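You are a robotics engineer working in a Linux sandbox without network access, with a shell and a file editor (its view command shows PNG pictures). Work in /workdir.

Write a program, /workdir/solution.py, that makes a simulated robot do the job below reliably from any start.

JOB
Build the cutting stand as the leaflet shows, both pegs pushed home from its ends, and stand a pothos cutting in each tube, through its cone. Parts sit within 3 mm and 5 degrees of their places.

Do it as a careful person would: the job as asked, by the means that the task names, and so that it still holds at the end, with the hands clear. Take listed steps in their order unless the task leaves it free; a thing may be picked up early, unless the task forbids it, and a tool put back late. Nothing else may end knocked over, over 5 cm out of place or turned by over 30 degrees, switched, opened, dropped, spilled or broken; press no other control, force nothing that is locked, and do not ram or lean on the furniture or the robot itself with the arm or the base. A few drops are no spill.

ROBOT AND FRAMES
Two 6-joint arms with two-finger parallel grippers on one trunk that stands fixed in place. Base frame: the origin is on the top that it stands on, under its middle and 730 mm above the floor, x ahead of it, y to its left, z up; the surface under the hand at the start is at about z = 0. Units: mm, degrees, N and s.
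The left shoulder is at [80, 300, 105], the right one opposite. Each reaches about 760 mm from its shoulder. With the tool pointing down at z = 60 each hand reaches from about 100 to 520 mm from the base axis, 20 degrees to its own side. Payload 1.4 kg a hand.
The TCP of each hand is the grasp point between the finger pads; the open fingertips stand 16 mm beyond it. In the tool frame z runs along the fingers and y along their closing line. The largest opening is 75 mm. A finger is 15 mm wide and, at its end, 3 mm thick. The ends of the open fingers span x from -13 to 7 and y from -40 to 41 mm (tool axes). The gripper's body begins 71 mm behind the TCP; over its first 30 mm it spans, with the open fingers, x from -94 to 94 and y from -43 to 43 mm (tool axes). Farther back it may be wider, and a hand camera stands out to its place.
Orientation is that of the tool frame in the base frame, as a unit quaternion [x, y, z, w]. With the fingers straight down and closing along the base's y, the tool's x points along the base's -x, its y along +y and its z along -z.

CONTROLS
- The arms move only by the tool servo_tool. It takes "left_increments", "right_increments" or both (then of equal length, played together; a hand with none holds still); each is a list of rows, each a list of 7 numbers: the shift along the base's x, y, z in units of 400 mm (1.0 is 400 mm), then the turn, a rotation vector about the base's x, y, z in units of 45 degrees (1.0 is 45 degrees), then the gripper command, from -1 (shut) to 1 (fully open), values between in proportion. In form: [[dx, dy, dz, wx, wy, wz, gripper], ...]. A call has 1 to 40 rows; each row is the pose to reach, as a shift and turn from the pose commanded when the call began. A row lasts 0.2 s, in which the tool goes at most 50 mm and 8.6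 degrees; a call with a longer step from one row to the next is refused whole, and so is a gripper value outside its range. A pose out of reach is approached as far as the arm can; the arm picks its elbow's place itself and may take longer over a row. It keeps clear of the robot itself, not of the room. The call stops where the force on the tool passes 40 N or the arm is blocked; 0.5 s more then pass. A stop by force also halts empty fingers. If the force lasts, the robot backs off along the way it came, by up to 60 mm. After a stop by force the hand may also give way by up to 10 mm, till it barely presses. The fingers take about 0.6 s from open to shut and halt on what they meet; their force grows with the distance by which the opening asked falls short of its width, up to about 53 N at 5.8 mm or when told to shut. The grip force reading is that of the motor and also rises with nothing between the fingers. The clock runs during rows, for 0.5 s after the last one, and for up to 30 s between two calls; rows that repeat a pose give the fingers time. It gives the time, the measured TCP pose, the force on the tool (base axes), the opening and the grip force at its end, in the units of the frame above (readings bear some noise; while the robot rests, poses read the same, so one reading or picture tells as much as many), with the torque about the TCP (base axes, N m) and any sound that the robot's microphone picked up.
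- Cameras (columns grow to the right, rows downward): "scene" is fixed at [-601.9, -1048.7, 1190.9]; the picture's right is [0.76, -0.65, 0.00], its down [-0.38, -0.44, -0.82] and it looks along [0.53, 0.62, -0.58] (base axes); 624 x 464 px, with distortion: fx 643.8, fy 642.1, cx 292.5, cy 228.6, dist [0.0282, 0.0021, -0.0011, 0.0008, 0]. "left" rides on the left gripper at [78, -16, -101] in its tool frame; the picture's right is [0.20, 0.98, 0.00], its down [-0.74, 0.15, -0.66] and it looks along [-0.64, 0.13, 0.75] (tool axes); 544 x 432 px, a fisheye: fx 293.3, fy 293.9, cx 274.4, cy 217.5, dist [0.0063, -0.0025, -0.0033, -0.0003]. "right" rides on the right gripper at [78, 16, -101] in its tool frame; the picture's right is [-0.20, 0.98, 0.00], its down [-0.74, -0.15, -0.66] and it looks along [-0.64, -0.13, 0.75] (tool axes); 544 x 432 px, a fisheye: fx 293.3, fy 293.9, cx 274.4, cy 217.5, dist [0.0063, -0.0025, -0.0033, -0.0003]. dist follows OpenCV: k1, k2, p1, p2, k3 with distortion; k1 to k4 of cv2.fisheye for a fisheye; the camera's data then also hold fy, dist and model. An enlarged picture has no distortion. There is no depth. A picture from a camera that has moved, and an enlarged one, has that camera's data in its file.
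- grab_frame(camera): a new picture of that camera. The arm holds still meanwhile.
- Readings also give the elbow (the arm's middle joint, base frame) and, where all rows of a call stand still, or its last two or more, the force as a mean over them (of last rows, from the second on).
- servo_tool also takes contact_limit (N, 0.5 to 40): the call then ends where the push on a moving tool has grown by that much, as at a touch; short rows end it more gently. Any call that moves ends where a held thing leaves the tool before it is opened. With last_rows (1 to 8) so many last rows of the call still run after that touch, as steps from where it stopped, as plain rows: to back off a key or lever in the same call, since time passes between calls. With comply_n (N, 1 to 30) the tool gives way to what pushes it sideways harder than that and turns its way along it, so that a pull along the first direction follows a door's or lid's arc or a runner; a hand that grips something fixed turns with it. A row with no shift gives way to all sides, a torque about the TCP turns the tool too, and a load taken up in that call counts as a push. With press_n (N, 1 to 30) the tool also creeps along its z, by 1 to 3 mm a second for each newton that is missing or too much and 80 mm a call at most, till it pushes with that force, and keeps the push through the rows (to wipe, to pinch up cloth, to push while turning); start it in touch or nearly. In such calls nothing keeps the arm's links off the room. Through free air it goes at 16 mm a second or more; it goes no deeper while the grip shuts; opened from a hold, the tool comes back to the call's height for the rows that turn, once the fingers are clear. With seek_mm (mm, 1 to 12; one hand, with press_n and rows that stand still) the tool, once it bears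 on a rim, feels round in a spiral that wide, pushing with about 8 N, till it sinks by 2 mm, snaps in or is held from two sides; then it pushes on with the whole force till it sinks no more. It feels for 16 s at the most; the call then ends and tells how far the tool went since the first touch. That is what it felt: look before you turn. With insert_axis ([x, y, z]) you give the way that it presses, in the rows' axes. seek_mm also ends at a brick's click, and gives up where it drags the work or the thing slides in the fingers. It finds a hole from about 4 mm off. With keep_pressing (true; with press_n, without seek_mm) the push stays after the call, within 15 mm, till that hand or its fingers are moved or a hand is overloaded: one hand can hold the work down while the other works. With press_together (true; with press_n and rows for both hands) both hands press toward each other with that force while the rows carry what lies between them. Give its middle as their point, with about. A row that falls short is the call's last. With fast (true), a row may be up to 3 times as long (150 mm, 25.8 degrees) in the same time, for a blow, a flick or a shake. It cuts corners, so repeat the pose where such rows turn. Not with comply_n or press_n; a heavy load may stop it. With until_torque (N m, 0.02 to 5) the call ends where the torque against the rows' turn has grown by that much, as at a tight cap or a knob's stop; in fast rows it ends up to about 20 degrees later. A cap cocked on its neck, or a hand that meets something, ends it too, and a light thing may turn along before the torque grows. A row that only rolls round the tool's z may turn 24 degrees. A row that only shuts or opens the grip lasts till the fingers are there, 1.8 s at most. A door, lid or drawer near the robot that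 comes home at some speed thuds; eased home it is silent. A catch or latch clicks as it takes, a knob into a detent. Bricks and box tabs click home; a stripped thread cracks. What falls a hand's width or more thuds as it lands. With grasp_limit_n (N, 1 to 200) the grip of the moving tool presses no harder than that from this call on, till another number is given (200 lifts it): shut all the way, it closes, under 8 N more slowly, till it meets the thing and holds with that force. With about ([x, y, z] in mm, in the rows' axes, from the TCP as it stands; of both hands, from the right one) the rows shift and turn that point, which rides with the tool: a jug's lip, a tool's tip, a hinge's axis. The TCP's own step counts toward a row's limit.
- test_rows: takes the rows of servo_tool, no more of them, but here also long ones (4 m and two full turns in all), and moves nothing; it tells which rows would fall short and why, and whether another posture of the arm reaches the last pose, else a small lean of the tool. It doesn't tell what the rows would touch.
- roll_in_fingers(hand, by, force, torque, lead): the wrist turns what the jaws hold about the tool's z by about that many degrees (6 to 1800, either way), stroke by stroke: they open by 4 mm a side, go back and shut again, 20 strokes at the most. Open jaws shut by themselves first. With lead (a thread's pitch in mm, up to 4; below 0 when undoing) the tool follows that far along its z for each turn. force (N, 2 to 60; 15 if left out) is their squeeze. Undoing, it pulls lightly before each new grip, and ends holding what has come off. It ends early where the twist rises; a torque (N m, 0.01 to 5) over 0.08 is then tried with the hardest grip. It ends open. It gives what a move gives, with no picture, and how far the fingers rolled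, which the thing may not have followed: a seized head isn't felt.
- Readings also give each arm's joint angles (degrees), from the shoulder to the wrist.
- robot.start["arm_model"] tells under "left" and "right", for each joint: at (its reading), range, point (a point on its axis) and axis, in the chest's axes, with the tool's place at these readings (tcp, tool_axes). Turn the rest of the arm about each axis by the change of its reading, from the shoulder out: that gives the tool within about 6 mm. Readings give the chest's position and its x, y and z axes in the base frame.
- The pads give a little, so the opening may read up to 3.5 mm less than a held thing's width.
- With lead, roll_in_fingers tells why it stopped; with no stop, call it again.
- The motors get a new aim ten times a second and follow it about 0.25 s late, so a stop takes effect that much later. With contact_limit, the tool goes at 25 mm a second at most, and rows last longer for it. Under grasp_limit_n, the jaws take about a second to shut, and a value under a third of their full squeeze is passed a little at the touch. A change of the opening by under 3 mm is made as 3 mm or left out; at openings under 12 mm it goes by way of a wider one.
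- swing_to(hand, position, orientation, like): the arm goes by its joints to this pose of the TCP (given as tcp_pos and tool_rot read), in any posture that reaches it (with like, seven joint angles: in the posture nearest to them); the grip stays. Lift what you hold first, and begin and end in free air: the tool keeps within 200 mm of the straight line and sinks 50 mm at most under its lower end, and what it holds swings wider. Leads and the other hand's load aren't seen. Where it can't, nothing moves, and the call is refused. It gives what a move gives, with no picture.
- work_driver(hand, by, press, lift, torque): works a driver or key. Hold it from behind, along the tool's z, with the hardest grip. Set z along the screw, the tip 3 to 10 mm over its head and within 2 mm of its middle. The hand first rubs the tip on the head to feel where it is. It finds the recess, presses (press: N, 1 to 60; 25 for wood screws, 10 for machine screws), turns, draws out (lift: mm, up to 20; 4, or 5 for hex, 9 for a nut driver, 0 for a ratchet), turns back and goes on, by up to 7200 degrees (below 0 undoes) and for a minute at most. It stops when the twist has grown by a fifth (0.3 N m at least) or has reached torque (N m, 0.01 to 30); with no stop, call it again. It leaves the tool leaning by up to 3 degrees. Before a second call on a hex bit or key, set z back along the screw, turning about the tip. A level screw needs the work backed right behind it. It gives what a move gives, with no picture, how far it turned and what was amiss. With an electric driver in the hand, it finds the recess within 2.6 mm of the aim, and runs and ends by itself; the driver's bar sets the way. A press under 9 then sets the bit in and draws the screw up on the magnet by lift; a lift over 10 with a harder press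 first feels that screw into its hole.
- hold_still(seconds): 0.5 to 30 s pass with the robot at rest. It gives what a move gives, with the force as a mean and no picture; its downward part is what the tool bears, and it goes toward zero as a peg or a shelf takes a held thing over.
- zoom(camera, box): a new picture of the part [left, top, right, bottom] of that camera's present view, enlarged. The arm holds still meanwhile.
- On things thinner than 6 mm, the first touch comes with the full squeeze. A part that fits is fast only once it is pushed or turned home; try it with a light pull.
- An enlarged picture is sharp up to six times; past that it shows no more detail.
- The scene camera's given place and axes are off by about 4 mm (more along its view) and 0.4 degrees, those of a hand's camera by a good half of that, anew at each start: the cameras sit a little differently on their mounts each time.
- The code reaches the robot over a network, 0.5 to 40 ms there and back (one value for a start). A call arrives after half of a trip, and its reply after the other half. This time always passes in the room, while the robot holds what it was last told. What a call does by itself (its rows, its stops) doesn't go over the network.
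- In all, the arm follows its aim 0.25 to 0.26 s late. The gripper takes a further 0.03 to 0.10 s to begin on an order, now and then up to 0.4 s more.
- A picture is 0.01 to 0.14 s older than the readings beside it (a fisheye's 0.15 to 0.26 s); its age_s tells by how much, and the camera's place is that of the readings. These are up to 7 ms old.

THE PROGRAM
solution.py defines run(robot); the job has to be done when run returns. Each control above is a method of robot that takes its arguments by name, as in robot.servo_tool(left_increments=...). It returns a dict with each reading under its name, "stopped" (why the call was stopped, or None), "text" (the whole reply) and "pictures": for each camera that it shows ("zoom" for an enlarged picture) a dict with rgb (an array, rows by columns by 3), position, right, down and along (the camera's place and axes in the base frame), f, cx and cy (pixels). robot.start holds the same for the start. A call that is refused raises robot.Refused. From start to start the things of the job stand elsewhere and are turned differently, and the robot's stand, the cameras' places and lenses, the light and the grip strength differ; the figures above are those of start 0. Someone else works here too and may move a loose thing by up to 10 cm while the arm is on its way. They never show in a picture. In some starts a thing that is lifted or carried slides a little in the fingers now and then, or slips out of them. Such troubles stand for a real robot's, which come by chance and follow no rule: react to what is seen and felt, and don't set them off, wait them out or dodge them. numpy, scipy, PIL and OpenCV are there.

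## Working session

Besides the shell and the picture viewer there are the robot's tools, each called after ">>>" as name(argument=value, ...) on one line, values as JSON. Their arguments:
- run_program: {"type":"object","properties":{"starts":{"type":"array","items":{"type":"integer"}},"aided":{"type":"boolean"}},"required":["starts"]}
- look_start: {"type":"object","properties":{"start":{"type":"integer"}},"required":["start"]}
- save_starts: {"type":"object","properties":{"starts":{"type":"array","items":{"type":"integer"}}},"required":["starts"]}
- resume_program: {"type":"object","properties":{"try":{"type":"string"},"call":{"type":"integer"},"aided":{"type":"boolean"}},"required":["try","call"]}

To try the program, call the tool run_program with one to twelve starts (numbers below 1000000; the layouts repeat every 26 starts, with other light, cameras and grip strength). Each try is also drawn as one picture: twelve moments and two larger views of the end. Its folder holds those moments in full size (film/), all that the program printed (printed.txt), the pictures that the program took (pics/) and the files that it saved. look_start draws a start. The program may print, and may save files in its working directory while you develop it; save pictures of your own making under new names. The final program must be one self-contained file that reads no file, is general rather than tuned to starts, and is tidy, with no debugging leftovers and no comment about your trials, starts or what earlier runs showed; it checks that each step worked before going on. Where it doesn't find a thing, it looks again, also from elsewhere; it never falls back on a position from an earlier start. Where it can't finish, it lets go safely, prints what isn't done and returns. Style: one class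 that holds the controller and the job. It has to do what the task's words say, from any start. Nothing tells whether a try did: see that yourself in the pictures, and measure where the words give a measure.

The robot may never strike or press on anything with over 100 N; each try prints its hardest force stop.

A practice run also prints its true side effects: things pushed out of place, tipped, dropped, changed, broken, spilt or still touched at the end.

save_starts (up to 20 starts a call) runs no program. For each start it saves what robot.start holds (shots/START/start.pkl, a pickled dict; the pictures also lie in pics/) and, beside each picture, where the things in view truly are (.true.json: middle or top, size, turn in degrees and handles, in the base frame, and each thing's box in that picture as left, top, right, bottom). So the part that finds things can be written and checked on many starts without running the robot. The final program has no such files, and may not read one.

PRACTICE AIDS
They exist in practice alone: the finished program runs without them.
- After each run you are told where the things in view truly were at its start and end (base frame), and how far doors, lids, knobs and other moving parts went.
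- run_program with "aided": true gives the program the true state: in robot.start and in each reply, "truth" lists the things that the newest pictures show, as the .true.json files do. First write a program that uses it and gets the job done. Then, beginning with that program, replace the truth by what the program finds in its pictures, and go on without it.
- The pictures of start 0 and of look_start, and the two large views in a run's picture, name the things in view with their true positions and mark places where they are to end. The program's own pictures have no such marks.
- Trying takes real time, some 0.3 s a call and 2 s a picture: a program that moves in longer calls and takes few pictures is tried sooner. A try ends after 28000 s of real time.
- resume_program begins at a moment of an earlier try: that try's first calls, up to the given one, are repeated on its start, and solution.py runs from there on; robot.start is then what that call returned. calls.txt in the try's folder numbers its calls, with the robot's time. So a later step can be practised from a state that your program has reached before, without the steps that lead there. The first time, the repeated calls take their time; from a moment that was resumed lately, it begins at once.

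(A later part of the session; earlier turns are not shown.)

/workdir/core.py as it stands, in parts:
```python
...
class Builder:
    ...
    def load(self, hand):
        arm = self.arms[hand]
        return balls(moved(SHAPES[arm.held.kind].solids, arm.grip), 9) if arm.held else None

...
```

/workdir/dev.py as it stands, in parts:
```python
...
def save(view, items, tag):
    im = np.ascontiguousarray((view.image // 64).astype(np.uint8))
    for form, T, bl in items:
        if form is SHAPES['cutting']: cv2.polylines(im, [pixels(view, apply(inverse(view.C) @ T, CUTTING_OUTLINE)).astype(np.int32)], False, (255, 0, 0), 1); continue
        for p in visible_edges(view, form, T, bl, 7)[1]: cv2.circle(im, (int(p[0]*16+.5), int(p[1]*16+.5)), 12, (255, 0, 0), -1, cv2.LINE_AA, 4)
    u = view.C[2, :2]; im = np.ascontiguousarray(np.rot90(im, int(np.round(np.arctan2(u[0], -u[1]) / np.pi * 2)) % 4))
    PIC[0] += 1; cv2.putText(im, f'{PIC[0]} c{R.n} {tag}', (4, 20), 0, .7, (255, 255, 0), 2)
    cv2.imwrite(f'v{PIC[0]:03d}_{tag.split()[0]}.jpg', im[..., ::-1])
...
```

>>> run_program(starts=[104,108,112,111,113,130,134,138,131])

```text
start 104: the program ran to its end; ended at 1078 s after 567 calls; force stops 0; side effects: pc cutting0 broken; picture: runs/029_start104/film.png
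truly, at the start (base frame, mm): walnut base board middle [387.0, 103.0, 12.0], turned -91.0 degrees; walnut rail middle [271.0, 47.0, 8.0], turned -86.0 degrees; walnut upright middle [466.0, -173.0, 64.0], turned -93.0 degrees; locking peg middle [325.0, 622.0, 9.0], turned -31.0 degrees; walnut upright middle [463.0, -233.0, 64.0], turned -93.0 degrees; locking peg middle [163.0, -138.0, 9.0], turned -9.0 degrees; brass name plate middle [458.0, -308.0, 28.0], turned -93.0 degrees; glass tube middle [525.0, 515.0, 53.0], turned -152.0 degrees; ceramic cone middle [418.0, -428.0, 15.0], turned 131.0 degrees; pothos cutting middle [373.0, 608.0, 15.0], turned 110.0 degrees; glass tube middle [378.0, 390.0, 53.0], turned 134.0 degrees; ceramic cone middle [146.0, 23.0, 15.0], turned 122.0 degrees; pothos cutting middle [525.0, 642.0, 15.0], turned -130.0 degrees; glass tube middle [185.0, 305.0, 53.0], turned -123.0 degrees; ceramic cone middle [294.0, -330.0, 15.0], turned -31.0 degrees; pothos cutting middle [176.0, 461.0, 15.0], turned 21.0 degrees
truly, at the end (base frame, mm): walnut base board middle [387.0, 103.0, 12.0], turned -91.0 degrees; walnut rail middle [271.0, 47.0, 8.0], turned -86.0 degrees; walnut upright middle [466.0, -173.0, 64.0], turned -93.0 degrees; locking peg middle [325.0, 622.0, 9.0], turned -31.0 degrees; walnut upright middle [463.0, -233.0, 64.0], turned -93.0 degrees; glass tube middle [525.0, 515.0, 53.0], turned -152.0 degrees; ceramic cone middle [418.0, -428.0, 15.0], turned 131.0 degrees; pothos cutting middle [406.0, 602.0, -10.0], turned -13.0 degrees; glass tube middle [378.0, 390.0, 53.0], turned 134.0 degrees; ceramic cone middle [146.0, 23.0, 15.0], turned 122.0 degrees; pothos cutting middle [522.0, 651.0, 20.0], turned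 -79.0 degrees; glass tube middle [185.0, 305.0, 53.0], turned -123.0 degrees; ceramic cone middle [294.0, -330.0, 15.0], turned -31.0 degrees; pothos cutting middle [181.0, 455.0, 1.0], turned -97.0 degrees; glass tube middle [256.0, 314.0, 53.0], turned -16.0 degrees; pothos cutting middle [349.0, 251.0, 2.0], turned -29.0 degrees
L5 [160. 462.] [8, 4, 7, 7, 4, 7, 8, 7, 3, 8, 8, 6]
P4 [343. 255.] [5, 4, 3, 4, 4, 4, 3, 3, 4, 4, 5, 3]
mix [359. 612.] 
P8-3.5 [511. 656.] [6, 0, 1, 2, 1, 2, 5, 0, 0, 0, 0, 0]

start 108: the program ran to its end; ended at 1045 s after 548 calls; force stops 0; side effects: pc cutting0 broken; pc cutting1 broken; pc cutting2 broken; pc cutting3 broken; picture: runs/029_start108/film.png
truly, at the start (base frame, mm): walnut base board middle [413.0, -100.0, 12.0], turned -90.0 degrees; walnut rail middle [276.0, -134.0, 8.0], turned -90.0 degrees; walnut upright middle [546.0, -413.0, 64.0], turned -96.0 degrees; locking peg middle [184.0, 200.0, 9.0], turned -121.0 degrees; walnut upright middle [540.0, -472.0, 64.0], turned -96.0 degrees; locking peg middle [288.0, -529.0, 9.0], turned 47.0 degrees; brass name plate middle [532.0, -547.0, 28.0], turned -96.0 degrees; ceramic cone middle [357.0, -377.0, 15.0], turned 45.0 degrees; pothos cutting middle [354.0, 290.0, 15.0], turned -5.0 degrees; glass tube middle [360.0, 377.0, 53.0], turned -76.0 degrees; ceramic cone middle [439.0, -555.0, 15.0], turned 67.0 degrees; pothos cutting middle [403.0, 133.0, 2.0], turned 57.0 degrees; glass tube middle [191.0, 116.0, 53.0], turned 179.0 degrees; ceramic cone middle [199.0, -384.0, 15.0], turned 179.0 degrees; pothos cutting middle [211.0, 275.0, 15.0], turned 142.0 degrees; glass tube middle [662.0, 140.0, 53.0], turned 156.0 degrees
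truly, at the end (base frame, mm): walnut base board middle [413.0, -100.0, 12.0], turned -90.0 degrees; walnut rail middle [276.0, -134.0, 8.0], turned -90.0 degrees; walnut upright middle [546.0, -413.0, 64.0], turned -96.0 degrees; locking peg middle [184.0, 200.0, 9.0], turned -121.0 degrees; walnut upright middle [540.0, -472.0, 64.0], turned -96.0 degrees; locking peg middle [288.0, -529.0, 9.0], turned 47.0 degrees; brass name plate middle [532.0, -547.0, 28.0], turned -96.0 degrees; glass tube middle [541.0, 416.0, 53.0], turned -80.0 degrees; pothos cutting middle [353.0, 278.0, -1.0], turned -125.0 degrees; glass tube middle [360.0, 377.0, 53.0], turned -76.0 degrees; ceramic cone middle [439.0, -555.0, 15.0], turned 67.0 degrees; pothos cutting middle [419.0, 151.0, -5.0], turned 53.0 degrees; glass tube middle [191.0, 116.0, 53.0], turned 179.0 degrees; ceramic cone middle [199.0, -384.0, 15.0], turned 179.0 degrees; pothos cutting middle [218.0, 285.0, -2.0], turned 21.0 degrees; glass tube middle [662.0, 140.0, 53.0], turned 156.0 degrees
L3 [334. 287.] [7, 8, 6, 7, 7, 7, 8, 8, 19, 7, 19, 8]
P4 [197. 271.] [6, 8, 57, 5, 1, 0, 1, 0, 1, 1, 0, 2]
mix [390. 128.] 
P1.5 [632. 266.] [18, 14, 13, 13, 13, 13, 14, 13, 14, 13, 14, 14]

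start 112: the program ran to its end; ended at 1023 s after 554 calls; force stops 0; side effects: pc cutting0 broken; pc cutting1 broken; pc cutting2 broken; picture: runs/029_start112/film.png
truly, at the start (base frame, mm): walnut base board middle [363.0, 0.0, 12.0], turned -90.0 degrees; walnut rail middle [161.0, 19.0, 8.0], turned -104.0 degrees; walnut upright middle [459.0, -259.0, 64.0], turned -93.0 degrees; locking peg middle [275.0, 10.0, 9.0], turned -118.0 degrees; walnut upright middle [456.0, -319.0, 64.0], turned -93.0 degrees; locking peg middle [235.0, -274.0, 9.0], turned 57.0 degrees; brass name plate middle [453.0, -394.0, 28.0], turned -93.0 degrees; glass tube middle [317.0, 465.0, 53.0], turned 9.0 degrees; ceramic cone middle [567.0, -370.0, 15.0], turned 83.0 degrees; pothos cutting middle [207.0, 555.0, 15.0], turned -56.0 degrees; glass tube middle [278.0, 112.0, 53.0], turned 36.0 degrees; ceramic cone middle [366.0, -408.0, 15.0], turned -26.0 degrees; pothos cutting middle [231.0, 352.0, 2.0], turned 46.0 degrees; glass tube middle [381.0, 382.0, 53.0], turned 147.0 degrees; ceramic cone middle [205.0, -372.0, 15.0], turned 177.0 degrees; pothos cutting middle [343.0, 242.0, 14.0], turned 20.0 degrees
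truly, at the end (base frame, mm): walnut base board middle [363.0, 0.0, 12.0], turned -90.0 degrees; walnut rail middle [161.0, 19.0, 8.0], turned -104.0 degrees; locking peg middle [275.0, 10.0, 9.0], turned -118.0 degrees; locking peg middle [235.0, -274.0, 9.0], turned 57.0 degrees; glass tube middle [317.0, 465.0, 53.0], turned 9.0 degrees; pothos cutting middle [197.0, 554.0, 0.0], turned -173.0 degrees; glass tube middle [278.0, 112.0, 53.0], turned 36.0 degrees; ceramic cone middle [366.0, -408.0, 15.0], turned -26.0 degrees; pothos cutting middle [230.0, 351.0, 2.0], turned 46.0 degrees; glass tube middle [381.0, 382.0, 53.0], turned 147.0 degrees; ceramic cone middle [205.0, -372.0, 15.0], turned 177.0 degrees; pothos cutting middle [400.0, 258.0, 7.0], turned 34.0 degrees; glass tube middle [626.0, 318.0, 53.0], turned -152.0 degrees; pothos cutting middle [426.0, 586.0, 21.0], turned -144.0 degrees
L5 [176. 563.] [7, 8, 19, 9, 8, 8, 7, 7, 8, 24, 7, 8]
P8-3.5 [216. 356.] [9, 8, 6, 6, 51, 5, 4, 0, 6, 3, 3, 5]
mix [332. 250.] 
L9 [390. 591.] [10, 10, 11, 10, 6, 7, 10, 10, 6, 7, 11, 6]

start 111: the program crashed; ended at 950 s after 513 calls; force stops 0; side effects: pc cutting1 broken; pc cutting2 broken; picture: runs/029_start111/film.png
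truly, at the start (base frame, mm): walnut base board middle [413.0, 50.0, 12.0], turned -90.0 degrees; walnut rail middle [293.0, 110.0, 8.0], turned -91.0 degrees; walnut upright middle [526.0, -246.0, 64.0], turned -87.0 degrees; locking peg middle [168.0, 183.0, 9.0], turned -5.0 degrees; walnut upright middle [529.0, -306.0, 64.0], turned -87.0 degrees; locking peg middle [242.0, -165.0, 9.0], turned 87.0 degrees; brass name plate middle [532.0, -381.0, 28.0], turned -87.0 degrees; glass tube middle [325.0, 469.0, 53.0], turned 165.0 degrees; ceramic cone middle [311.0, -198.0, 15.0], turned -165.0 degrees; pothos cutting middle [297.0, 398.0, 2.0], turned 89.0 degrees; glass tube middle [585.0, 301.0, 53.0], turned -21.0 degrees; ceramic cone middle [180.0, -245.0, 15.0], turned -66.0 degrees; pothos cutting middle [411.0, 350.0, 14.0], turned -15.0 degrees; glass tube middle [208.0, 531.0, 53.0], turned 17.0 degrees; ceramic cone middle [708.0, -297.0, 15.0], turned -175.0 degrees; pothos cutting middle [529.0, 590.0, 15.0], turned 69.0 degrees
truly, at the end (base frame, mm): walnut base board middle [413.0, 50.0, 12.0], turned -90.0 degrees; walnut rail middle [293.0, 110.0, 8.0], turned -91.0 degrees; walnut upright middle [526.0, -246.0, 64.0], turned -87.0 degrees; locking peg middle [168.0, 183.0, 9.0], turned -5.0 degrees; walnut upright middle [529.0, -306.0, 64.0], turned -87.0 degrees; locking peg middle [242.0, -165.0, 9.0], turned 87.0 degrees; brass name plate middle [532.0, -381.0, 28.0], turned -87.0 degrees; glass tube middle [325.0, 469.0, 53.0], turned 165.0 degrees; ceramic cone middle [311.0, -198.0, 15.0], turned -165.0 degrees; pothos cutting middle [301.0, 397.0, 2.0], turned 89.0 degrees; glass tube middle [585.0, 301.0, 53.0], turned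 -21.0 degrees; ceramic cone middle [180.0, -245.0, 15.0], turned -66.0 degrees; pothos cutting middle [411.0, 345.0, 14.0], turned -17.0 degrees; glass tube middle [208.0, 531.0, 53.0], turned 17.0 degrees; ceramic cone middle [708.0, -297.0, 15.0], turned -175.0 degrees; pothos cutting middle [559.0, 547.0, -8.0], turned -53.0 degrees
L9 [404. 350.] [11, 10, 10, 10, 10, 5, 10, 12, 10, 11, 11, 11]
L3 [293. 403.] [6, 6, 6, 6, 6, 5, 8, 6, 5, 2, 6, 6]
mix [521. 590.] 
Traceback (most recent call last):
  File "solution.py", line 2342, in run
    b.hover(m, t.T @ m.grip); b.find_again(h, t); b.close_in(m, t.T @ m.grip)
    ~~~~~~~^^^^^^^^^^^^^^^^^
  File "solution.py", line 1927, in hover
    self.go_to(move.hand, shift(*move.take.way) @ T)
    ~~~~~~~~~~^^^^^^^^^^^^^^^^^^^^^^^^^^^^^^^^^^^^^^
  File "solution.py", line 1184, in go_to
    if not (self.park(OTHER[hand]) and self.go(hand, self.reach(hand, T))):
                                       ~~~~~~~^^^^^^^^^^^^^^^^^^^^^^^^^^^
  File "solution.py", line 2241, in g
    r = f(self, *a, **k); m = show(self, r, *a, **k)
  File "solution.py", line 1180, in go
    self.follow(hand, way[0], np.clip(5 * way[1], 45, 190))
    ~~~~~~~~~~~^^^^^^^^^^^^^^^^^^^^^^^^^^^^^^^^^^^^^^^^^^^^
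  File "solution.py", line 1174, in follow
    self.command(hand, np.array(aims))
    ~~~~~~~~~~~~^^^^^^^^^^^^^^^^^^^^^^
  File "solution.py", line 1127, in command
    self.take_reply(self.robot.servo_tool(**{hand + '_increments': rows[:count].tolist()}, **options))
                    ~~~~~~~~~~~~~~~~~~~~~^^^^^^^^^^^^^^^^^^^^^^^^^^^^^^^^^^^^^^^^^^^^^^^^^^^^^^^^^^^^
  File "solution.py", line 2198, in f
    try: rep = getattr(s.r, k)(**kw)
               ~~~~~~~~~~~~~~~^^^^^^
Refused: row 1 steps farther than a row can; nothing moved

start 113: the program ran to its end; ended at 1021 s after 542 calls; force stops 0; side effects: pc cutting0 broken; pc cutting1 broken; pc cutting2 broken; pc cutting3 broken; picture: runs/029_start113/film.png
truly, at the start (base frame, mm): walnut base board middle [408.0, -60.0, 12.0], turned -97.0 degrees; walnut rail middle [288.0, -50.0, 8.0], turned -90.0 degrees; walnut upright middle [515.0, -362.0, 64.0], turned -87.0 degrees; locking peg middle [499.0, 471.0, 9.0], turned 76.0 degrees; walnut upright middle [518.0, -422.0, 64.0], turned -87.0 degrees; locking peg middle [452.0, -335.0, 9.0], turned -79.0 degrees; brass name plate middle [521.0, -497.0, 28.0], turned -87.0 degrees; glass tube middle [412.0, 221.0, 53.0], turned -107.0 degrees; ceramic cone middle [181.0, -79.0, 15.0], turned -18.0 degrees; pothos cutting middle [637.0, 229.0, 4.0], turned 169.0 degrees; glass tube middle [346.0, 220.0, 53.0], turned -169.0 degrees; ceramic cone middle [414.0, -537.0, 15.0], turned -18.0 degrees; pothos cutting middle [625.0, 362.0, 15.0], turned 99.0 degrees; glass tube middle [428.0, 341.0, 53.0], turned 176.0 degrees; ceramic cone middle [155.0, -224.0, 15.0], turned 55.0 degrees; pothos cutting middle [324.0, 290.0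, 15.0], turned 139.0 degrees
truly, at the end (base frame, mm): walnut base board middle [408.0, -60.0, 12.0], turned -97.0 degrees; walnut rail middle [288.0, -50.0, 8.0], turned -90.0 degrees; walnut upright middle [515.0, -362.0, 64.0], turned -87.0 degrees; locking peg middle [499.0, 471.0, 9.0], turned 76.0 degrees; walnut upright middle [518.0, -422.0, 64.0], turned -87.0 degrees; locking peg middle [452.0, -335.0, 9.0], turned -79.0 degrees; brass name plate middle [521.0, -497.0, 28.0], turned -87.0 degrees; glass tube middle [412.0, 221.0, 53.0], turned -107.0 degrees; ceramic cone middle [181.0, -79.0, 15.0], turned -18.0 degrees; pothos cutting middle [649.0, 230.0, 18.0], turned -34.0 degrees; glass tube middle [346.0, 220.0, 53.0], turned -169.0 degrees; ceramic cone middle [414.0, -537.0, 15.0], turned -18.0 degrees; pothos cutting middle [648.0, 356.0, -2.0], turned -14.0 degrees; glass tube middle [428.0, 341.0, 53.0], turned 176.0 degrees; ceramic cone middle [155.0, -224.0, 15.0], turned 55.0 degrees; pothos cutting middle [334.0, 295.0, 0.0], turned 19.0 degrees
L5 [191. 110.] [7, 5, 7, 8, 8, 4, 5, 8, 8, 5, 8, 6]
P4 [326. 289.] [4, 7, 43, 0, 0, 1, 2, 1, 0, 0, 0, 2]
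mix [625. 358.] 
P1.5 [639. 235.] [15, 16, 11, 11, 12, 12, 11, 11, 7, 51, 0, 0]

start 130: the program ran to its end; ended at 1049 s after 558 calls; force stops 0; side effects: pc cutting0 broken; pc cutting3 broken; picture: runs/029_start130/film.png
truly, at the start (base frame, mm): walnut base board middle [387.0, 103.0, 12.0], turned -91.0 degrees; walnut rail middle [271.0, 47.0, 8.0], turned -86.0 degrees; walnut upright middle [466.0, -173.0, 64.0], turned -93.0 degrees; locking peg middle [325.0, 622.0, 9.0], turned -31.0 degrees; walnut upright middle [463.0, -233.0, 64.0], turned -93.0 degrees; locking peg middle [163.0, -138.0, 9.0], turned -9.0 degrees; brass name plate middle [458.0, -308.0, 28.0], turned -93.0 degrees; glass tube middle [525.0, 515.0, 53.0], turned -152.0 degrees; ceramic cone middle [418.0, -428.0, 15.0], turned 131.0 degrees; pothos cutting middle [373.0, 608.0, 15.0], turned 110.0 degrees; glass tube middle [378.0, 390.0, 53.0], turned 134.0 degrees; ceramic cone middle [146.0, 23.0, 15.0], turned 122.0 degrees; pothos cutting middle [525.0, 642.0, 15.0], turned -130.0 degrees; glass tube middle [185.0, 305.0, 53.0], turned -123.0 degrees; ceramic cone middle [294.0, -330.0, 15.0], turned -31.0 degrees; pothos cutting middle [176.0, 461.0, 15.0], turned 21.0 degrees
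truly, at the end (base frame, mm): walnut base board middle [387.0, 103.0, 12.0], turned -91.0 degrees; walnut rail middle [271.0, 47.0, 8.0], turned -86.0 degrees; walnut upright middle [466.0, -173.0, 64.0], turned -93.0 degrees; locking peg middle [325.0, 622.0, 9.0], turned -31.0 degrees; walnut upright middle [463.0, -233.0, 64.0], turned -93.0 degrees; locking peg middle [163.0, -138.0, 9.0], turned -9.0 degrees; brass name plate middle [458.0, -308.0, 28.0], turned -93.0 degrees; glass tube middle [525.0, 515.0, 53.0], turned -152.0 degrees; ceramic cone middle [418.0, -428.0, 15.0], turned 131.0 degrees; pothos cutting middle [407.0, 605.0, -8.0], turned -12.0 degrees; glass tube middle [378.0, 390.0, 53.0], turned 134.0 degrees; ceramic cone middle [146.0, 23.0, 15.0], turned 122.0 degrees; pothos cutting middle [518.0, 651.0, 20.0], turned -85.0 degrees; glass tube middle [185.0, 305.0, 53.0], turned -123.0 degrees; ceramic cone middle [294.0, -330.0, 15.0], turned -31.0 degrees; pothos cutting middle [178.0, 453.0, 1.0], turned -97.0 degrees
L3 [160. 462.] [7, 4, 6, 3, 6, 2, 6, 18, 7, 2, 6, 19]
P8-3.5 [343. 256.] [5, 7, 5, 7, 8, 4, 5, 6, 49, 3, 1, 1]
mix [358. 612.] 
L9 [510. 656.] [0, 31, 31, 30, 0, 31, 30, 30, 0, 30, 0, 0]

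start 134: the program ran to its end; ended at 1070 s after 562 calls; force stops 0; side effects: pc cutting0 broken; pc cutting2 broken; picture: runs/029_start134/film.png
truly, at the start (base frame, mm): walnut base board middle [413.0, -100.0, 12.0], turned -90.0 degrees; walnut rail middle [276.0, -134.0, 8.0], turned -90.0 degrees; walnut upright middle [546.0, -413.0, 64.0], turned -96.0 degrees; locking peg middle [184.0, 200.0, 9.0], turned -121.0 degrees; walnut upright middle [540.0, -472.0, 64.0], turned -96.0 degrees; locking peg middle [288.0, -529.0, 9.0], turned 47.0 degrees; brass name plate middle [532.0, -547.0, 28.0], turned -96.0 degrees; glass tube middle [541.0, 416.0, 53.0], turned -80.0 degrees; ceramic cone middle [357.0, -377.0, 15.0], turned 45.0 degrees; pothos cutting middle [354.0, 290.0, 15.0], turned -5.0 degrees; glass tube middle [360.0, 377.0, 53.0], turned -76.0 degrees; ceramic cone middle [439.0, -555.0, 15.0], turned 67.0 degrees; pothos cutting middle [403.0, 133.0, 2.0], turned 57.0 degrees; glass tube middle [191.0, 116.0, 53.0], turned 179.0 degrees; ceramic cone middle [199.0, -384.0, 15.0], turned 179.0 degrees; pothos cutting middle [211.0, 275.0, 15.0], turned 142.0 degrees
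truly, at the end (base frame, mm): walnut base board middle [413.0, -100.0, 12.0], turned -90.0 degrees; walnut rail middle [276.0, -134.0, 8.0], turned -90.0 degrees; walnut upright middle [546.0, -413.0, 64.0], turned -96.0 degrees; locking peg middle [184.0, 200.0, 9.0], turned -121.0 degrees; walnut upright middle [540.0, -472.0, 64.0], turned -96.0 degrees; locking peg middle [288.0, -529.0, 9.0], turned 47.0 degrees; brass name plate middle [532.0, -547.0, 28.0], turned -96.0 degrees; glass tube middle [541.0, 416.0, 53.0], turned -80.0 degrees; ceramic cone middle [357.0, -377.0, 15.0], turned 45.0 degrees; pothos cutting middle [353.0, 280.0, 0.0], turned -125.0 degrees; glass tube middle [360.0, 377.0, 53.0], turned -76.0 degrees; ceramic cone middle [439.0, -555.0, 15.0], turned 67.0 degrees; pothos cutting middle [417.0, 147.0, 1.0], turned 58.0 degrees; glass tube middle [191.0, 116.0, 53.0], turned 179.0 degrees; ceramic cone middle [199.0, -384.0, 15.0], turned 179.0 degrees; pothos cutting middle [212.0, 282.0, 1.0], turned 24.0 degrees
L5 [334. 288.] [9, 7, 4, 8, 7, 7, 8, 9, 10, 9, 10, 9]
P4 [198. 271.] [4, 6, 8, 3, 7, 4, 53, 4, 1, 0, 6, 3]
mix [392. 128.] 
P8-3.5 [631. 264.] [6, 0, 4, 0, 0, 0, 0, 0, 0, 0, 0, 0]

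start 138: the program ran to its end; ended at 1011 s after 541 calls; force stops 0; side effects: pc cutting1 broken; pc cutting2 broken; pc cutting3 broken; picture: runs/029_start138/film.png
truly, at the start (base frame, mm): walnut base board middle [363.0, 0.0, 12.0], turned -90.0 degrees; walnut rail middle [161.0, 19.0, 8.0], turned -104.0 degrees; walnut upright middle [459.0, -259.0, 64.0], turned -93.0 degrees; locking peg middle [275.0, 10.0, 9.0], turned -118.0 degrees; walnut upright middle [456.0, -319.0, 64.0], turned -93.0 degrees; locking peg middle [235.0, -274.0, 9.0], turned 57.0 degrees; brass name plate middle [453.0, -394.0, 28.0], turned -93.0 degrees; glass tube middle [317.0, 465.0, 53.0], turned 9.0 degrees; ceramic cone middle [567.0, -370.0, 15.0], turned 83.0 degrees; pothos cutting middle [207.0, 555.0, 15.0], turned -56.0 degrees; glass tube middle [278.0, 112.0, 53.0], turned 36.0 degrees; ceramic cone middle [366.0, -408.0, 15.0], turned -26.0 degrees; pothos cutting middle [231.0, 352.0, 2.0], turned 46.0 degrees; glass tube middle [381.0, 382.0, 53.0], turned 147.0 degrees; ceramic cone middle [205.0, -372.0, 15.0], turned 177.0 degrees; pothos cutting middle [343.0, 242.0, 14.0], turned 20.0 degrees
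truly, at the end (base frame, mm): walnut base board middle [363.0, 0.0, 12.0], turned -90.0 degrees; walnut rail middle [161.0, 19.0, 8.0], turned -104.0 degrees; walnut upright middle [459.0, -259.0, 64.0], turned -93.0 degrees; locking peg middle [275.0, 10.0, 9.0], turned -118.0 degrees; walnut upright middle [456.0, -319.0, 64.0], turned -93.0 degrees; locking peg middle [235.0, -274.0, 9.0], turned 57.0 degrees; brass name plate middle [453.0, -394.0, 28.0], turned -93.0 degrees; glass tube middle [317.0, 465.0, 53.0], turned 9.0 degrees; ceramic cone middle [567.0, -370.0, 15.0], turned 83.0 degrees; pothos cutting middle [200.0, 556.0, -1.0], turned -174.0 degrees; glass tube middle [278.0, 112.0, 53.0], turned 36.0 degrees; ceramic cone middle [366.0, -408.0, 15.0], turned -26.0 degrees; pothos cutting middle [232.0, 352.0, 2.0], turned 46.0 degrees; glass tube middle [381.0, 382.0, 53.0], turned 147.0 degrees; ceramic cone middle [205.0, -372.0, 15.0], turned 177.0 degrees; pothos cutting middle [388.0, 233.0, 9.0], turned 30.0 degrees
L3 [175. 562.] [7, 6, 7, 7, 7, 7, 7, 7, 7, 7, 7, 7]
P1.5 [214. 356.] [17, 17, 16, 15, 15, 15, 16, 15, 15, 15, 15, 15]
mix [329. 249.] 
L9 [388. 591.] [20, 10, 9, 22, 11, 10, 10, 10, 11, 11, 11, 11]

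start 131: the program ran to its end; ended at 1086 s after 570 calls; force stops 0; side effects: pc cutting1 broken; pc cutting2 broken; picture: runs/029_start131/film.png
truly, at the start (base frame, mm): walnut base board middle [443.0, 133.0, 12.0], turned -88.0 degrees; walnut rail middle [307.0, 146.0, 8.0], turned -96.0 degrees; walnut upright middle [627.0, -122.0, 64.0], turned -101.0 degrees; locking peg middle [223.0, 290.0, 9.0], turned -94.0 degrees; walnut upright middle [616.0, -181.0, 64.0], turned -101.0 degrees; locking peg middle [318.0, -121.0, 9.0], turned 163.0 degrees; brass name plate middle [602.0, -255.0, 28.0], turned -101.0 degrees; glass tube middle [522.0, 672.0, 53.0], turned 54.0 degrees; ceramic cone middle [351.0, -270.0, 15.0], turned -12.0 degrees; pothos cutting middle [351.0, 471.0, 15.0], turned -46.0 degrees; glass tube middle [176.0, 306.0, 53.0], turned 12.0 degrees; ceramic cone middle [468.0, -126.0, 15.0], turned -50.0 degrees; pothos cutting middle [692.0, 506.0, 15.0], turned 123.0 degrees; glass tube middle [318.0, 662.0, 53.0], turned 180.0 degrees; ceramic cone middle [408.0, -349.0, 15.0], turned 67.0 degrees; pothos cutting middle [445.0, 484.0, 15.0], turned -75.0 degrees
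truly, at the end (base frame, mm): walnut base board middle [443.0, 133.0, 12.0], turned -88.0 degrees; walnut rail middle [307.0, 146.0, 8.0], turned -96.0 degrees; walnut upright middle [627.0, -122.0, 64.0], turned -101.0 degrees; locking peg middle [223.0, 290.0, 9.0], turned -94.0 degrees; walnut upright middle [616.0, -181.0, 64.0], turned -101.0 degrees; brass name plate middle [602.0, -255.0, 28.0], turned -101.0 degrees; glass tube middle [522.0, 672.0, 53.0], turned 54.0 degrees; pothos cutting middle [350.0, 468.0, 20.0], turned -2.0 degrees; glass tube middle [176.0, 306.0, 53.0], turned 12.0 degrees; ceramic cone middle [468.0, -126.0, 15.0], turned -50.0 degrees; pothos cutting middle [692.0, 501.0, -3.0], turned 7.0 degrees; glass tube middle [318.0, 662.0, 53.0], turned 180.0 degrees; pothos cutting middle [437.0, 484.0, 1.0], turned 165.0 degrees; glass tube middle [140.0, 460.0, 53.0], turned -169.0 degrees; ceramic cone middle [136.0, -88.0, 15.0], turned 62.0 degrees; pothos cutting middle [592.0, 423.0, 4.0], turned -163.0 degrees
L5 [330. 477.] [7, 0, 0, 0, 0, 0, 0, 0, 0, 0, 0, 0]
L3 [428. 494.] [18, 7, 7, 6, 6, 6, 7, 20, 7, 8, 21, 18]
mix [565. 432.] 
P8-3.5 [678. 508.] [50, 4, 52, 0, 5, 1, 6, 2, 6, 5, 4, 4]
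```

```bash
cd /workdir; cat > tmp/gr.py <<'EOF'
import glob,collections,numpy as np
rows=[]
for f in sorted(glob.glob('/workdir/runs/029_*/grips.txt')):
    st=f.split('start')[1][:3]; seq=collections.OrderedDict()
    for l in open(f):
        name,rest=l.split(' ',1); parts=[list(map(float,p.split())) for p in rest.split('|')]
        seq.setdefault(name,[]).append(parts)
        if name=='mix': rows.append([int(st)]+parts[0]+parts[1])
    for k,v in seq.items():
        if k[0]=='L' or k=='P1.5': print(st,k,' '.join(f'{p[-1][3]:.1f}/{p[-1][4]:.0f}/{p[-1][5]:.1f}' for p in v))
R=np.array(rows); np.save('/workdir/tmp/mix.npy',R)
hi=R[:,12]>35
print(len(R),hi.sum())
for name,col,vals in (('start',0,np.unique(R[:,0])),('from',1,(22,15,12,9,7.5)),('limit',2,(200,7)),('moving',10,(0,1))):
    print(name,[(v,int((hi&(R[:,col]==v)).sum()),int((R[:,col]==v).sum())) for v in vals])
for lo in np.arange(1,4.6,.4):
    m=(R[:,8]>=lo)&(R[:,8]<lo+.4); print(f'{lo:.1f}',hi[m].sum(),m.sum(),'contact',(R[m,12]>1.5).sum())
EOF
python3 tmp/gr.py
```

```text
104 L5 3.8/8/2.9 4.6/4/2.2 3.8/7/2.4 4.2/7/2.4 4.6/4/2.3 4.6/7/2.3 3.8/8/2.8 3.8/7/2.3 4.6/3/2.1 4.2/8/2.2 3.4/8/2.9 3.8/6/2.4
108 L3 3.6/7/2.8 3.6/8/2.5 3.6/6/2.9 3.6/7/2.3 2.9/7/3.0 2.9/7/2.8 2.6/8/2.8 2.9/8/2.6 2.3/19/2.3 2.9/7/2.9 2.3/19/2.3 2.9/8/2.9
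108 P1.5 3.0/18/1.7 2.9/14/1.7 2.9/13/1.8 2.9/13/1.7 2.9/13/1.7 2.9/13/1.8 2.9/14/1.7 2.7/13/1.7 2.7/14/1.7 2.7/13/1.7 2.7/14/1.7 2.7/14/1.7
111 L9 3.7/11/2.4 3.8/10/2.4 3.8/10/2.3 3.8/10/2.3 3.8/10/2.3 4.6/5/2.2 3.8/10/2.4 3.5/12/2.3 3.8/10/2.3 3.5/11/2.3 3.7/11/2.4 3.7/11/2.4
111 L3 3.8/6/2.3 3.8/6/2.4 3.8/6/2.4 3.8/6/2.8 3.8/6/2.3 4.3/5/2.1 3.6/8/2.9 3.5/6/2.4 4.0/5/2.4 4.6/2/2.3 3.6/6/2.3 3.6/6/2.9
112 L5 3.8/7/2.4 4.1/8/2.4 3.5/19/2.3 3.5/9/2.8 3.5/8/2.3 3.8/8/2.4 3.8/7/2.3 3.8/7/2.3 3.8/8/2.4 3.0/24/2.4 3.2/7/3.1 3.2/8/3.1
112 L9 3.5/10/2.3 3.5/10/2.4 3.5/11/2.6 3.5/10/2.5 4.3/6/2.1 4.1/7/2.4 3.2/10/2.4 3.2/10/2.5 4.3/6/2.1 4.1/7/2.4 3.2/11/2.5 4.1/6/2.1
113 L5 3.8/7/2.8 4.2/5/2.4 3.5/7/2.6 3.5/8/2.8 2.9/8/2.4 3.8/4/2.1 3.8/5/2.3 3.5/8/2.2 2.9/8/2.3 3.8/5/2.1 2.9/8/2.7 3.5/6/2.1
113 P1.5 3.2/15/1.5 3.5/16/1.5 3.2/11/2.0 3.2/11/1.8 3.2/12/1.7 3.2/12/1.7 3.2/11/1.7 2.9/11/1.7 2.9/7/1.5 1.3/51/1.4 2.6/0/1.6 0.6/0/1.5
130 L3 3.8/7/2.9 4.3/4/2.1 4.1/6/2.5 4.6/3/2.1 3.8/6/2.8 4.9/2/2.5 4.1/6/2.3 3.5/18/2.4 3.8/7/2.8 4.6/2/2.4 3.8/6/2.3 3.5/19/2.3
130 L9 0.0/0/2.4 0.0/31/2.3 0.0/31/2.2 0.0/30/2.1 0.0/0/2.5 0.0/31/2.1 0.0/30/2.1 0.0/30/2.3 0.0/0/2.3 0.0/30/2.7 0.0/0/2.3 0.0/0/2.3
131 L5 4.0/7/2.3 0.3/0/2.4 0.7/0/2.3 0.0/0/2.4 0.0/0/2.4 0.0/0/2.3 0.0/0/2.3 0.3/0/2.3 1.0/0/2.3 0.0/0/2.4 0.0/0/2.3 0.0/0/2.3
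131 L3 3.3/18/2.3 3.6/7/2.9 3.6/7/2.4 3.6/6/2.8 3.6/6/2.4 4.0/6/2.3 4.0/7/2.3 3.3/20/2.6 3.6/7/2.8 4.0/8/2.3 3.0/21/2.4 3.3/18/2.3
134 L5 3.6/9/2.8 4.0/7/2.3 4.3/4/2.4 3.6/8/2.8 3.6/7/2.3 3.6/7/2.3 3.3/8/2.8 3.3/9/2.3 3.3/10/2.3 3.0/9/2.9 3.0/10/2.8 3.0/9/2.9
138 L3 3.5/7/2.9 3.5/6/2.9 3.8/7/2.3 3.8/7/2.3 3.8/7/2.4 3.8/7/2.3 3.8/7/2.3 3.8/7/2.3 3.8/7/2.4 3.8/7/2.3 3.8/7/2.4 3.8/7/2.4
138 P1.5 3.2/17/2.1 3.5/17/1.6 3.5/16/1.5 3.5/15/1.5 3.5/15/1.6 3.5/15/1.5 3.5/16/1.5 3.5/15/1.6 3.5/15/1.5 3.5/15/1.5 3.5/15/1.6 3.5/15/1.5
138 L9 3.5/20/2.4 3.5/10/2.5 4.0/9/2.1 3.2/22/2.6 3.0/11/3.1 3.0/10/2.3 3.0/10/2.3 3.0/10/2.4 3.0/11/2.3 3.0/11/2.3 3.0/11/2.3 3.0/11/2.6
810 108
start [(np.float64(104.0), 21, 90), (np.float64(108.0), 11, 90), (np.float64(111.0), 21, 90), (np.float64(112.0), 10, 90), (np.float64(113.0), 5, 90), (np.float64(130.0), 18, 90), (np.float64(131.0), 4, 90), (np.float64(134.0), 11, 90), (np.float64(138.0), 7, 90)]
from [(22, 21, 162), (15, 18, 160), (12, 29, 166), (9, 16, 172), (7.5, 24, 150)]
limit [(200, 93, 558), (7, 15, 252)]
moving [(0, 71, 541), (1, 37, 269)]
1.0 49 77 contact 71
1.4 18 79 contact 50
1.8 11 82 contact 38
2.2 12 114 contact 50
2.6 13 89 contact 34
3.0 3 88 contact 24
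3.4 0 82 contact 13
3.8 2 103 contact 16
4.2 0 82 contact 5
```

```bash
cd /workdir; python3 - <<'EOF'
import numpy as np,glob
R=np.load('tmp/mix.npy'); np.set_printoptions(suppress=True,linewidth=200)
# cols: start | s limit mv op f dur stop | a limit mv op f dur stop
hi=R[:,12]>25
print('stopped',(R[:,14]>0).sum(),'hi&stopped',(hi&(R[:,14]>0)).sum(), 'first stopped',(R[:,7]>0).sum())
m=hi&(R[:,8]>1.6)
for r in R[m][np.argsort(R[m,8])]: print(int(r[0]),'from',r[1],r[4],'ask',r[8],'lim',r[9],'mv',r[10],'op',r[11],'F',r[12],'dur',r[13],r[14])
EOF
grep -h -B1 -A1 -E "^P(4|8).* (4[0-9]|5[0-9])\.[0-9] " runs/029_*/grips.txt | head -30; grep -h REPLY runs/029_*/log.txt | cut -c1-330 | head -5
```

```text
stopped 44 hi&stopped 32 first stopped 0
104 from 12.0 12.2 ask 1.7 lim 200.0 mv 0.0 op 1.5 F 53.0 dur 1.4 1.0
130 from 9.0 8.4 ask 1.8 lim 200.0 mv 0.0 op 1.9 F 53.4 dur 1.9 1.0
130 from 12.0 12.4 ask 1.8 lim 200.0 mv 0.0 op 1.6 F 53.1 dur 1.2 1.0
138 from 7.5 6.5 ask 1.9 lim 200.0 mv 1.0 op 1.8 F 58.6 dur 1.4 1.0
130 from 12.0 12.4 ask 1.9 lim 200.0 mv 1.0 op 1.6 F 52.2 dur 1.1 1.0
104 from 12.0 12.2 ask 2.0 lim 200.0 mv 1.0 op 1.9 F 53.0 dur 1.3 1.0
104 from 22.0 22.0 ask 2.0 lim 7.0 mv 0.0 op 2.7 F 46.9 dur 2.2 1.0
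104 from 15.0 15.2 ask 2.0 lim 200.0 mv 0.0 op 1.9 F 53.1 dur 1.2 1.0
111 from 15.0 14.9 ask 2.0 lim 7.0 mv 1.0 op 1.9 F 52.1 dur 1.8 1.0
111 from 7.5 7.4 ask 2.0 lim 200.0 mv 1.0 op 1.6 F 52.2 dur 2.0 1.0
130 from 15.0 15.1 ask 2.0 lim 200.0 mv 0.0 op 1.6 F 52.2 dur 1.2 1.0
104 from 15.0 15.2 ask 2.1 lim 200.0 mv 1.0 op 1.5 F 53.0 dur 1.1 1.0
130 from 22.0 21.6 ask 2.2 lim 7.0 mv 0.0 op 1.9 F 52.5 dur 1.8 1.0
104 from 12.0 12.2 ask 2.2 lim 200.0 mv 0.0 op 1.9 F 52.7 dur 1.0 1.0
104 from 12.0 12.2 ask 2.3 lim 200.0 mv 0.0 op 1.9 F 53.0 dur 1.1 1.0
111 from 22.0 22.2 ask 2.3 lim 7.0 mv 0.0 op 2.4 F 46.9 dur 2.0 1.0
104 from 12.0 12.2 ask 2.3 lim 7.0 mv 1.0 op 2.3 F 53.1 dur 1.6 1.0
130 from 9.0 8.4 ask 2.3 lim 200.0 mv 0.0 op 1.6 F 53.9 dur 2.0 0.0
111 from 22.0 21.6 ask 2.4 lim 200.0 mv 0.0 op 2.6 F 52.3 dur 1.7 0.0
104 from 22.0 21.7 ask 2.4 lim 7.0 mv 1.0 op 2.7 F 31.0 dur 1.9 1.0
104 from 15.0 14.8 ask 2.4 lim 7.0 mv 1.0 op 1.9 F 52.7 dur 1.8 0.0
104 from 15.0 15.2 ask 2.4 lim 200.0 mv 0.0 op 1.9 F 52.1 dur 1.0 1.0
111 from 22.0 21.7 ask 2.5 lim 200.0 mv 0.0 op 1.9 F 51.7 dur 1.7 1.0
104 from 22.0 21.7 ask 2.5 lim 200.0 mv 1.0 op 1.5 F 52.9 dur 2.0 0.0
130 from 9.0 10.0 ask 2.5 lim 7.0 mv 1.0 op 1.9 F 52.8 dur 1.8 0.0
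104 from 7.5 7.2 ask 2.6 lim 7.0 mv 1.0 op 1.5 F 52.8 dur 1.5 0.0
104 from 12.0 12.2 ask 2.6 lim 7.0 mv 0.0 op 1.5 F 53.1 dur 2.0 0.0
130 from 22.0 22.4 ask 2.6 lim 7.0 mv 1.0 op 1.9 F 52.2 dur 2.1 0.0
138 from 7.5 7.5 ask 2.6 lim 7.0 mv 0.0 op 3.2 F 25.5 dur 1.5 0.0
111 from 12.0 12.5 ask 2.7 lim 200.0 mv 1.0 op 2.2 F 51.8 dur 1.1 1.0
112 from 12.0 12.7 ask 2.7 lim 200.0 mv 0.0 op 2.7 F 59.1 dur 1.0 1.0
111 from 9.0 9.6 ask 2.7 lim 200.0 mv 0.0 op 2.2 F 52.7 dur 1.6 1.0
130 from 15.0 15.4 ask 2.7 lim 7.0 mv 0.0 op 2.4 F 52.7 dur 1.8 1.0
111 from 15.0 14.8 ask 2.7 lim 200.0 mv 1.0 op 2.0 F 52.1 dur 1.7 1.0
104 from 7.5 6.5 ask 2.8 lim 7.0 mv 1.0 op 2.3 F 52.6 dur 1.8 0.0
104 from 7.5 6.8 ask 2.8 lim 7.0 mv 0.0 op 1.9 F 53.2 dur 2.2 1.0
112 from 7.5 7.8 ask 2.8 lim 200.0 mv 1.0 op 1.9 F 58.5 dur 2.1 1.0
113 from 9.0 9.9 ask 2.8 lim 200.0 mv 0.0 op 2.6 F 46.9 dur 1.4 1.0
108 from 9.0 9.8 ask 2.9 lim 200.0 mv 0.0 op 3.1 F 57.1 dur 1.3 1.0
111 from 12.0 11.9 ask 3.0 lim 200.0 mv 1.0 op 2.6 F 51.1 dur 1.7 0.0
111 from 22.0 21.7 ask 3.0 lim 200.0 mv 1.0 op 2.0 F 51.6 dur 2.4 0.0
130 from 12.0 11.9 ask 3.2 lim 200.0 mv 0.0 op 2.7 F 49.5 dur 1.1 1.0
130 from 9.0 8.1 ask 3.9 lim 200.0 mv 1.0 op 3.0 F 49.0 dur 1.3 1.0
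112 from 22.0 22.4 ask 4.0 lim 200.0 mv 0.0 op 2.7 F 50.9 dur 1.8 0.0
P4 22.0 200 0 21.6 0.1 1.5 0 | 4.0 200 0 4.4 7.9 1.3 0
P4 22.0 200 0 22.4 0.1 1.5 0 | 4.0 200 0 2.7 56.8 1.7 1
P4 22.0 200 0 21.6 0.2 1.5 0 | 4.0 200 0 4.2 5.2 1.2 1
--
P8-3.5 22.0 200 0 21.6 0.1 1.6 0 | 8.0 200 0 8.9 0.1 1.5 0 | 3.5 200 0 4.6 5.5 1.8 0
P8-3.5 22.0 200 0 21.6 0.1 1.5 0 | 8.0 200 0 7.0 0.1 1.5 0 | 3.5 200 0 2.7 51.3 1.4 1
P8-3.5 22.0 200 0 21.6 0.1 1.6 0 | 8.0 200 0 7.3 0.0 1.5 0 | 3.5 200 0 3.5 5.3 1.8 0
--
P4 22.0 200 0 21.8 0.1 1.5 0 | 4.0 200 0 4.5 7.1 1.5 0
P4 22.0 200 0 22.4 0.1 1.5 0 | 4.0 200 0 2.6 43.1 1.7 0
P4 22.0 200 0 22.4 0.1 1.9 0 | 4.0 200 0 4.5 0.3 1.7 0
--
P8-3.5 22.0 200 0 22.4 0.1 1.5 0 | 8.0 200 0 8.6 0.0 1.5 0 | 3.5 200 0 4.1 5.7 1.5 0
P8-3.5 22.0 200 0 21.9 0.1 1.6 0 | 8.0 200 0 8.1 0.0 1.5 0 | 3.5 200 0 2.4 48.9 1.1 1
P8-3.5 22.0 200 0 22.4 0.0 1.5 0 | 8.0 200 0 8.9 0.1 1.5 0 | 3.5 200 0 4.1 2.7 1.5 0
--
mix 15.0 7 0 15.5 0.0 1.5 0 | 3.5 7 1 4.0 0.0 1.7 0
P8-3.5 22.0 200 0 22.1 0.1 1.3 0 | 8.0 200 0 7.9 0.1 1.6 0 | 3.5 200 0 2.6 50.0 1.1 1
P8-3.5 22.0 200 0 21.4 0.1 1.6 0 | 8.0 200 0 8.9 0.0 1.5 0 | 3.5 200 0 3.6 3.9 2.4 0
P8-3.5 22.0 200 0 21.4 0.0 1.6 0 | 8.0 200 0 8.9 0.1 1.5 0 | 3.5 200 0 2.6 51.5 1.3 1
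P8-3.5 22.0 200 0 22.4 0.0 1.5 0 | 8.0 200 0 8.6 0.0 1.6 0 | 3.5 200 0 4.0 0.2 2.3 0
--
P4 22.0 200 0 22.4 0.0 1.5 0 | 4.0 200 0 4.3 4.0 1.7 0
P4 22.0 200 0 22.1 0.1 1.6 0 | 4.0 200 0 2.6 52.9 1.0 1
P4 22.0 200 0 21.8 0.0 1.5 0 | 4.0 200 0 4.3 3.7 1.5 0
[272 607s] REPLY servo_tool tcp [342.3, 280.6, 44.7] [159.4, -583.5, 372.8] {'grasp_limit_n': 200} stopped in row 2 (left hand): the held thing left the tool; the commanded pose is now the measured one ['stopped in row 2 (left hand): the held thing left the tool; the commanded pose is now the measured one']
[280 623s] REPLY servo_tool tcp [342.1, 281.0, 44.8] [159.5, -583.5, 372.7] {'grasp_limit_n': 200} stopped in row 2 (left hand): the held thing left the tool; the commanded pose is now the measured one ['stopped in row 2 (left hand): the held thing left the tool; the commanded pose is now the measured one']
[282 626s] REPLY servo_tool tcp [342.0, 281.1, 44.8] [159.5, -583.5, 372.7] {'grasp_limit_n': 200} stopped in row 2 (left hand): the held thing left the tool; the commanded pose is now the measured one ['stopped in row 2 (left hand): the held thing left the tool; the commanded pose is now the measured one']
[286 633s] REPLY servo_tool tcp [342.0, 281.2, 45.0] [159.5, -583.5, 372.7] {'grasp_limit_n': 200} stopped in row 2 (left hand): the held thing left the tool; the commanded pose is now the measured one ['stopped in row 2 (left hand): the held thing left the tool; the commanded pose is now the measured one']
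[290 642s] REPLY servo_tool tcp [341.9, 281.4, 45.0] [159.5, -583.5, 372.7] {'grasp_limit_n': 200} stopped in row 2 (left hand): the held thing left the tool; the commanded pose is now the measured one ['stopped in row 2 (left hand): the held thing left the tool; the commanded pose is now the measured one']
```

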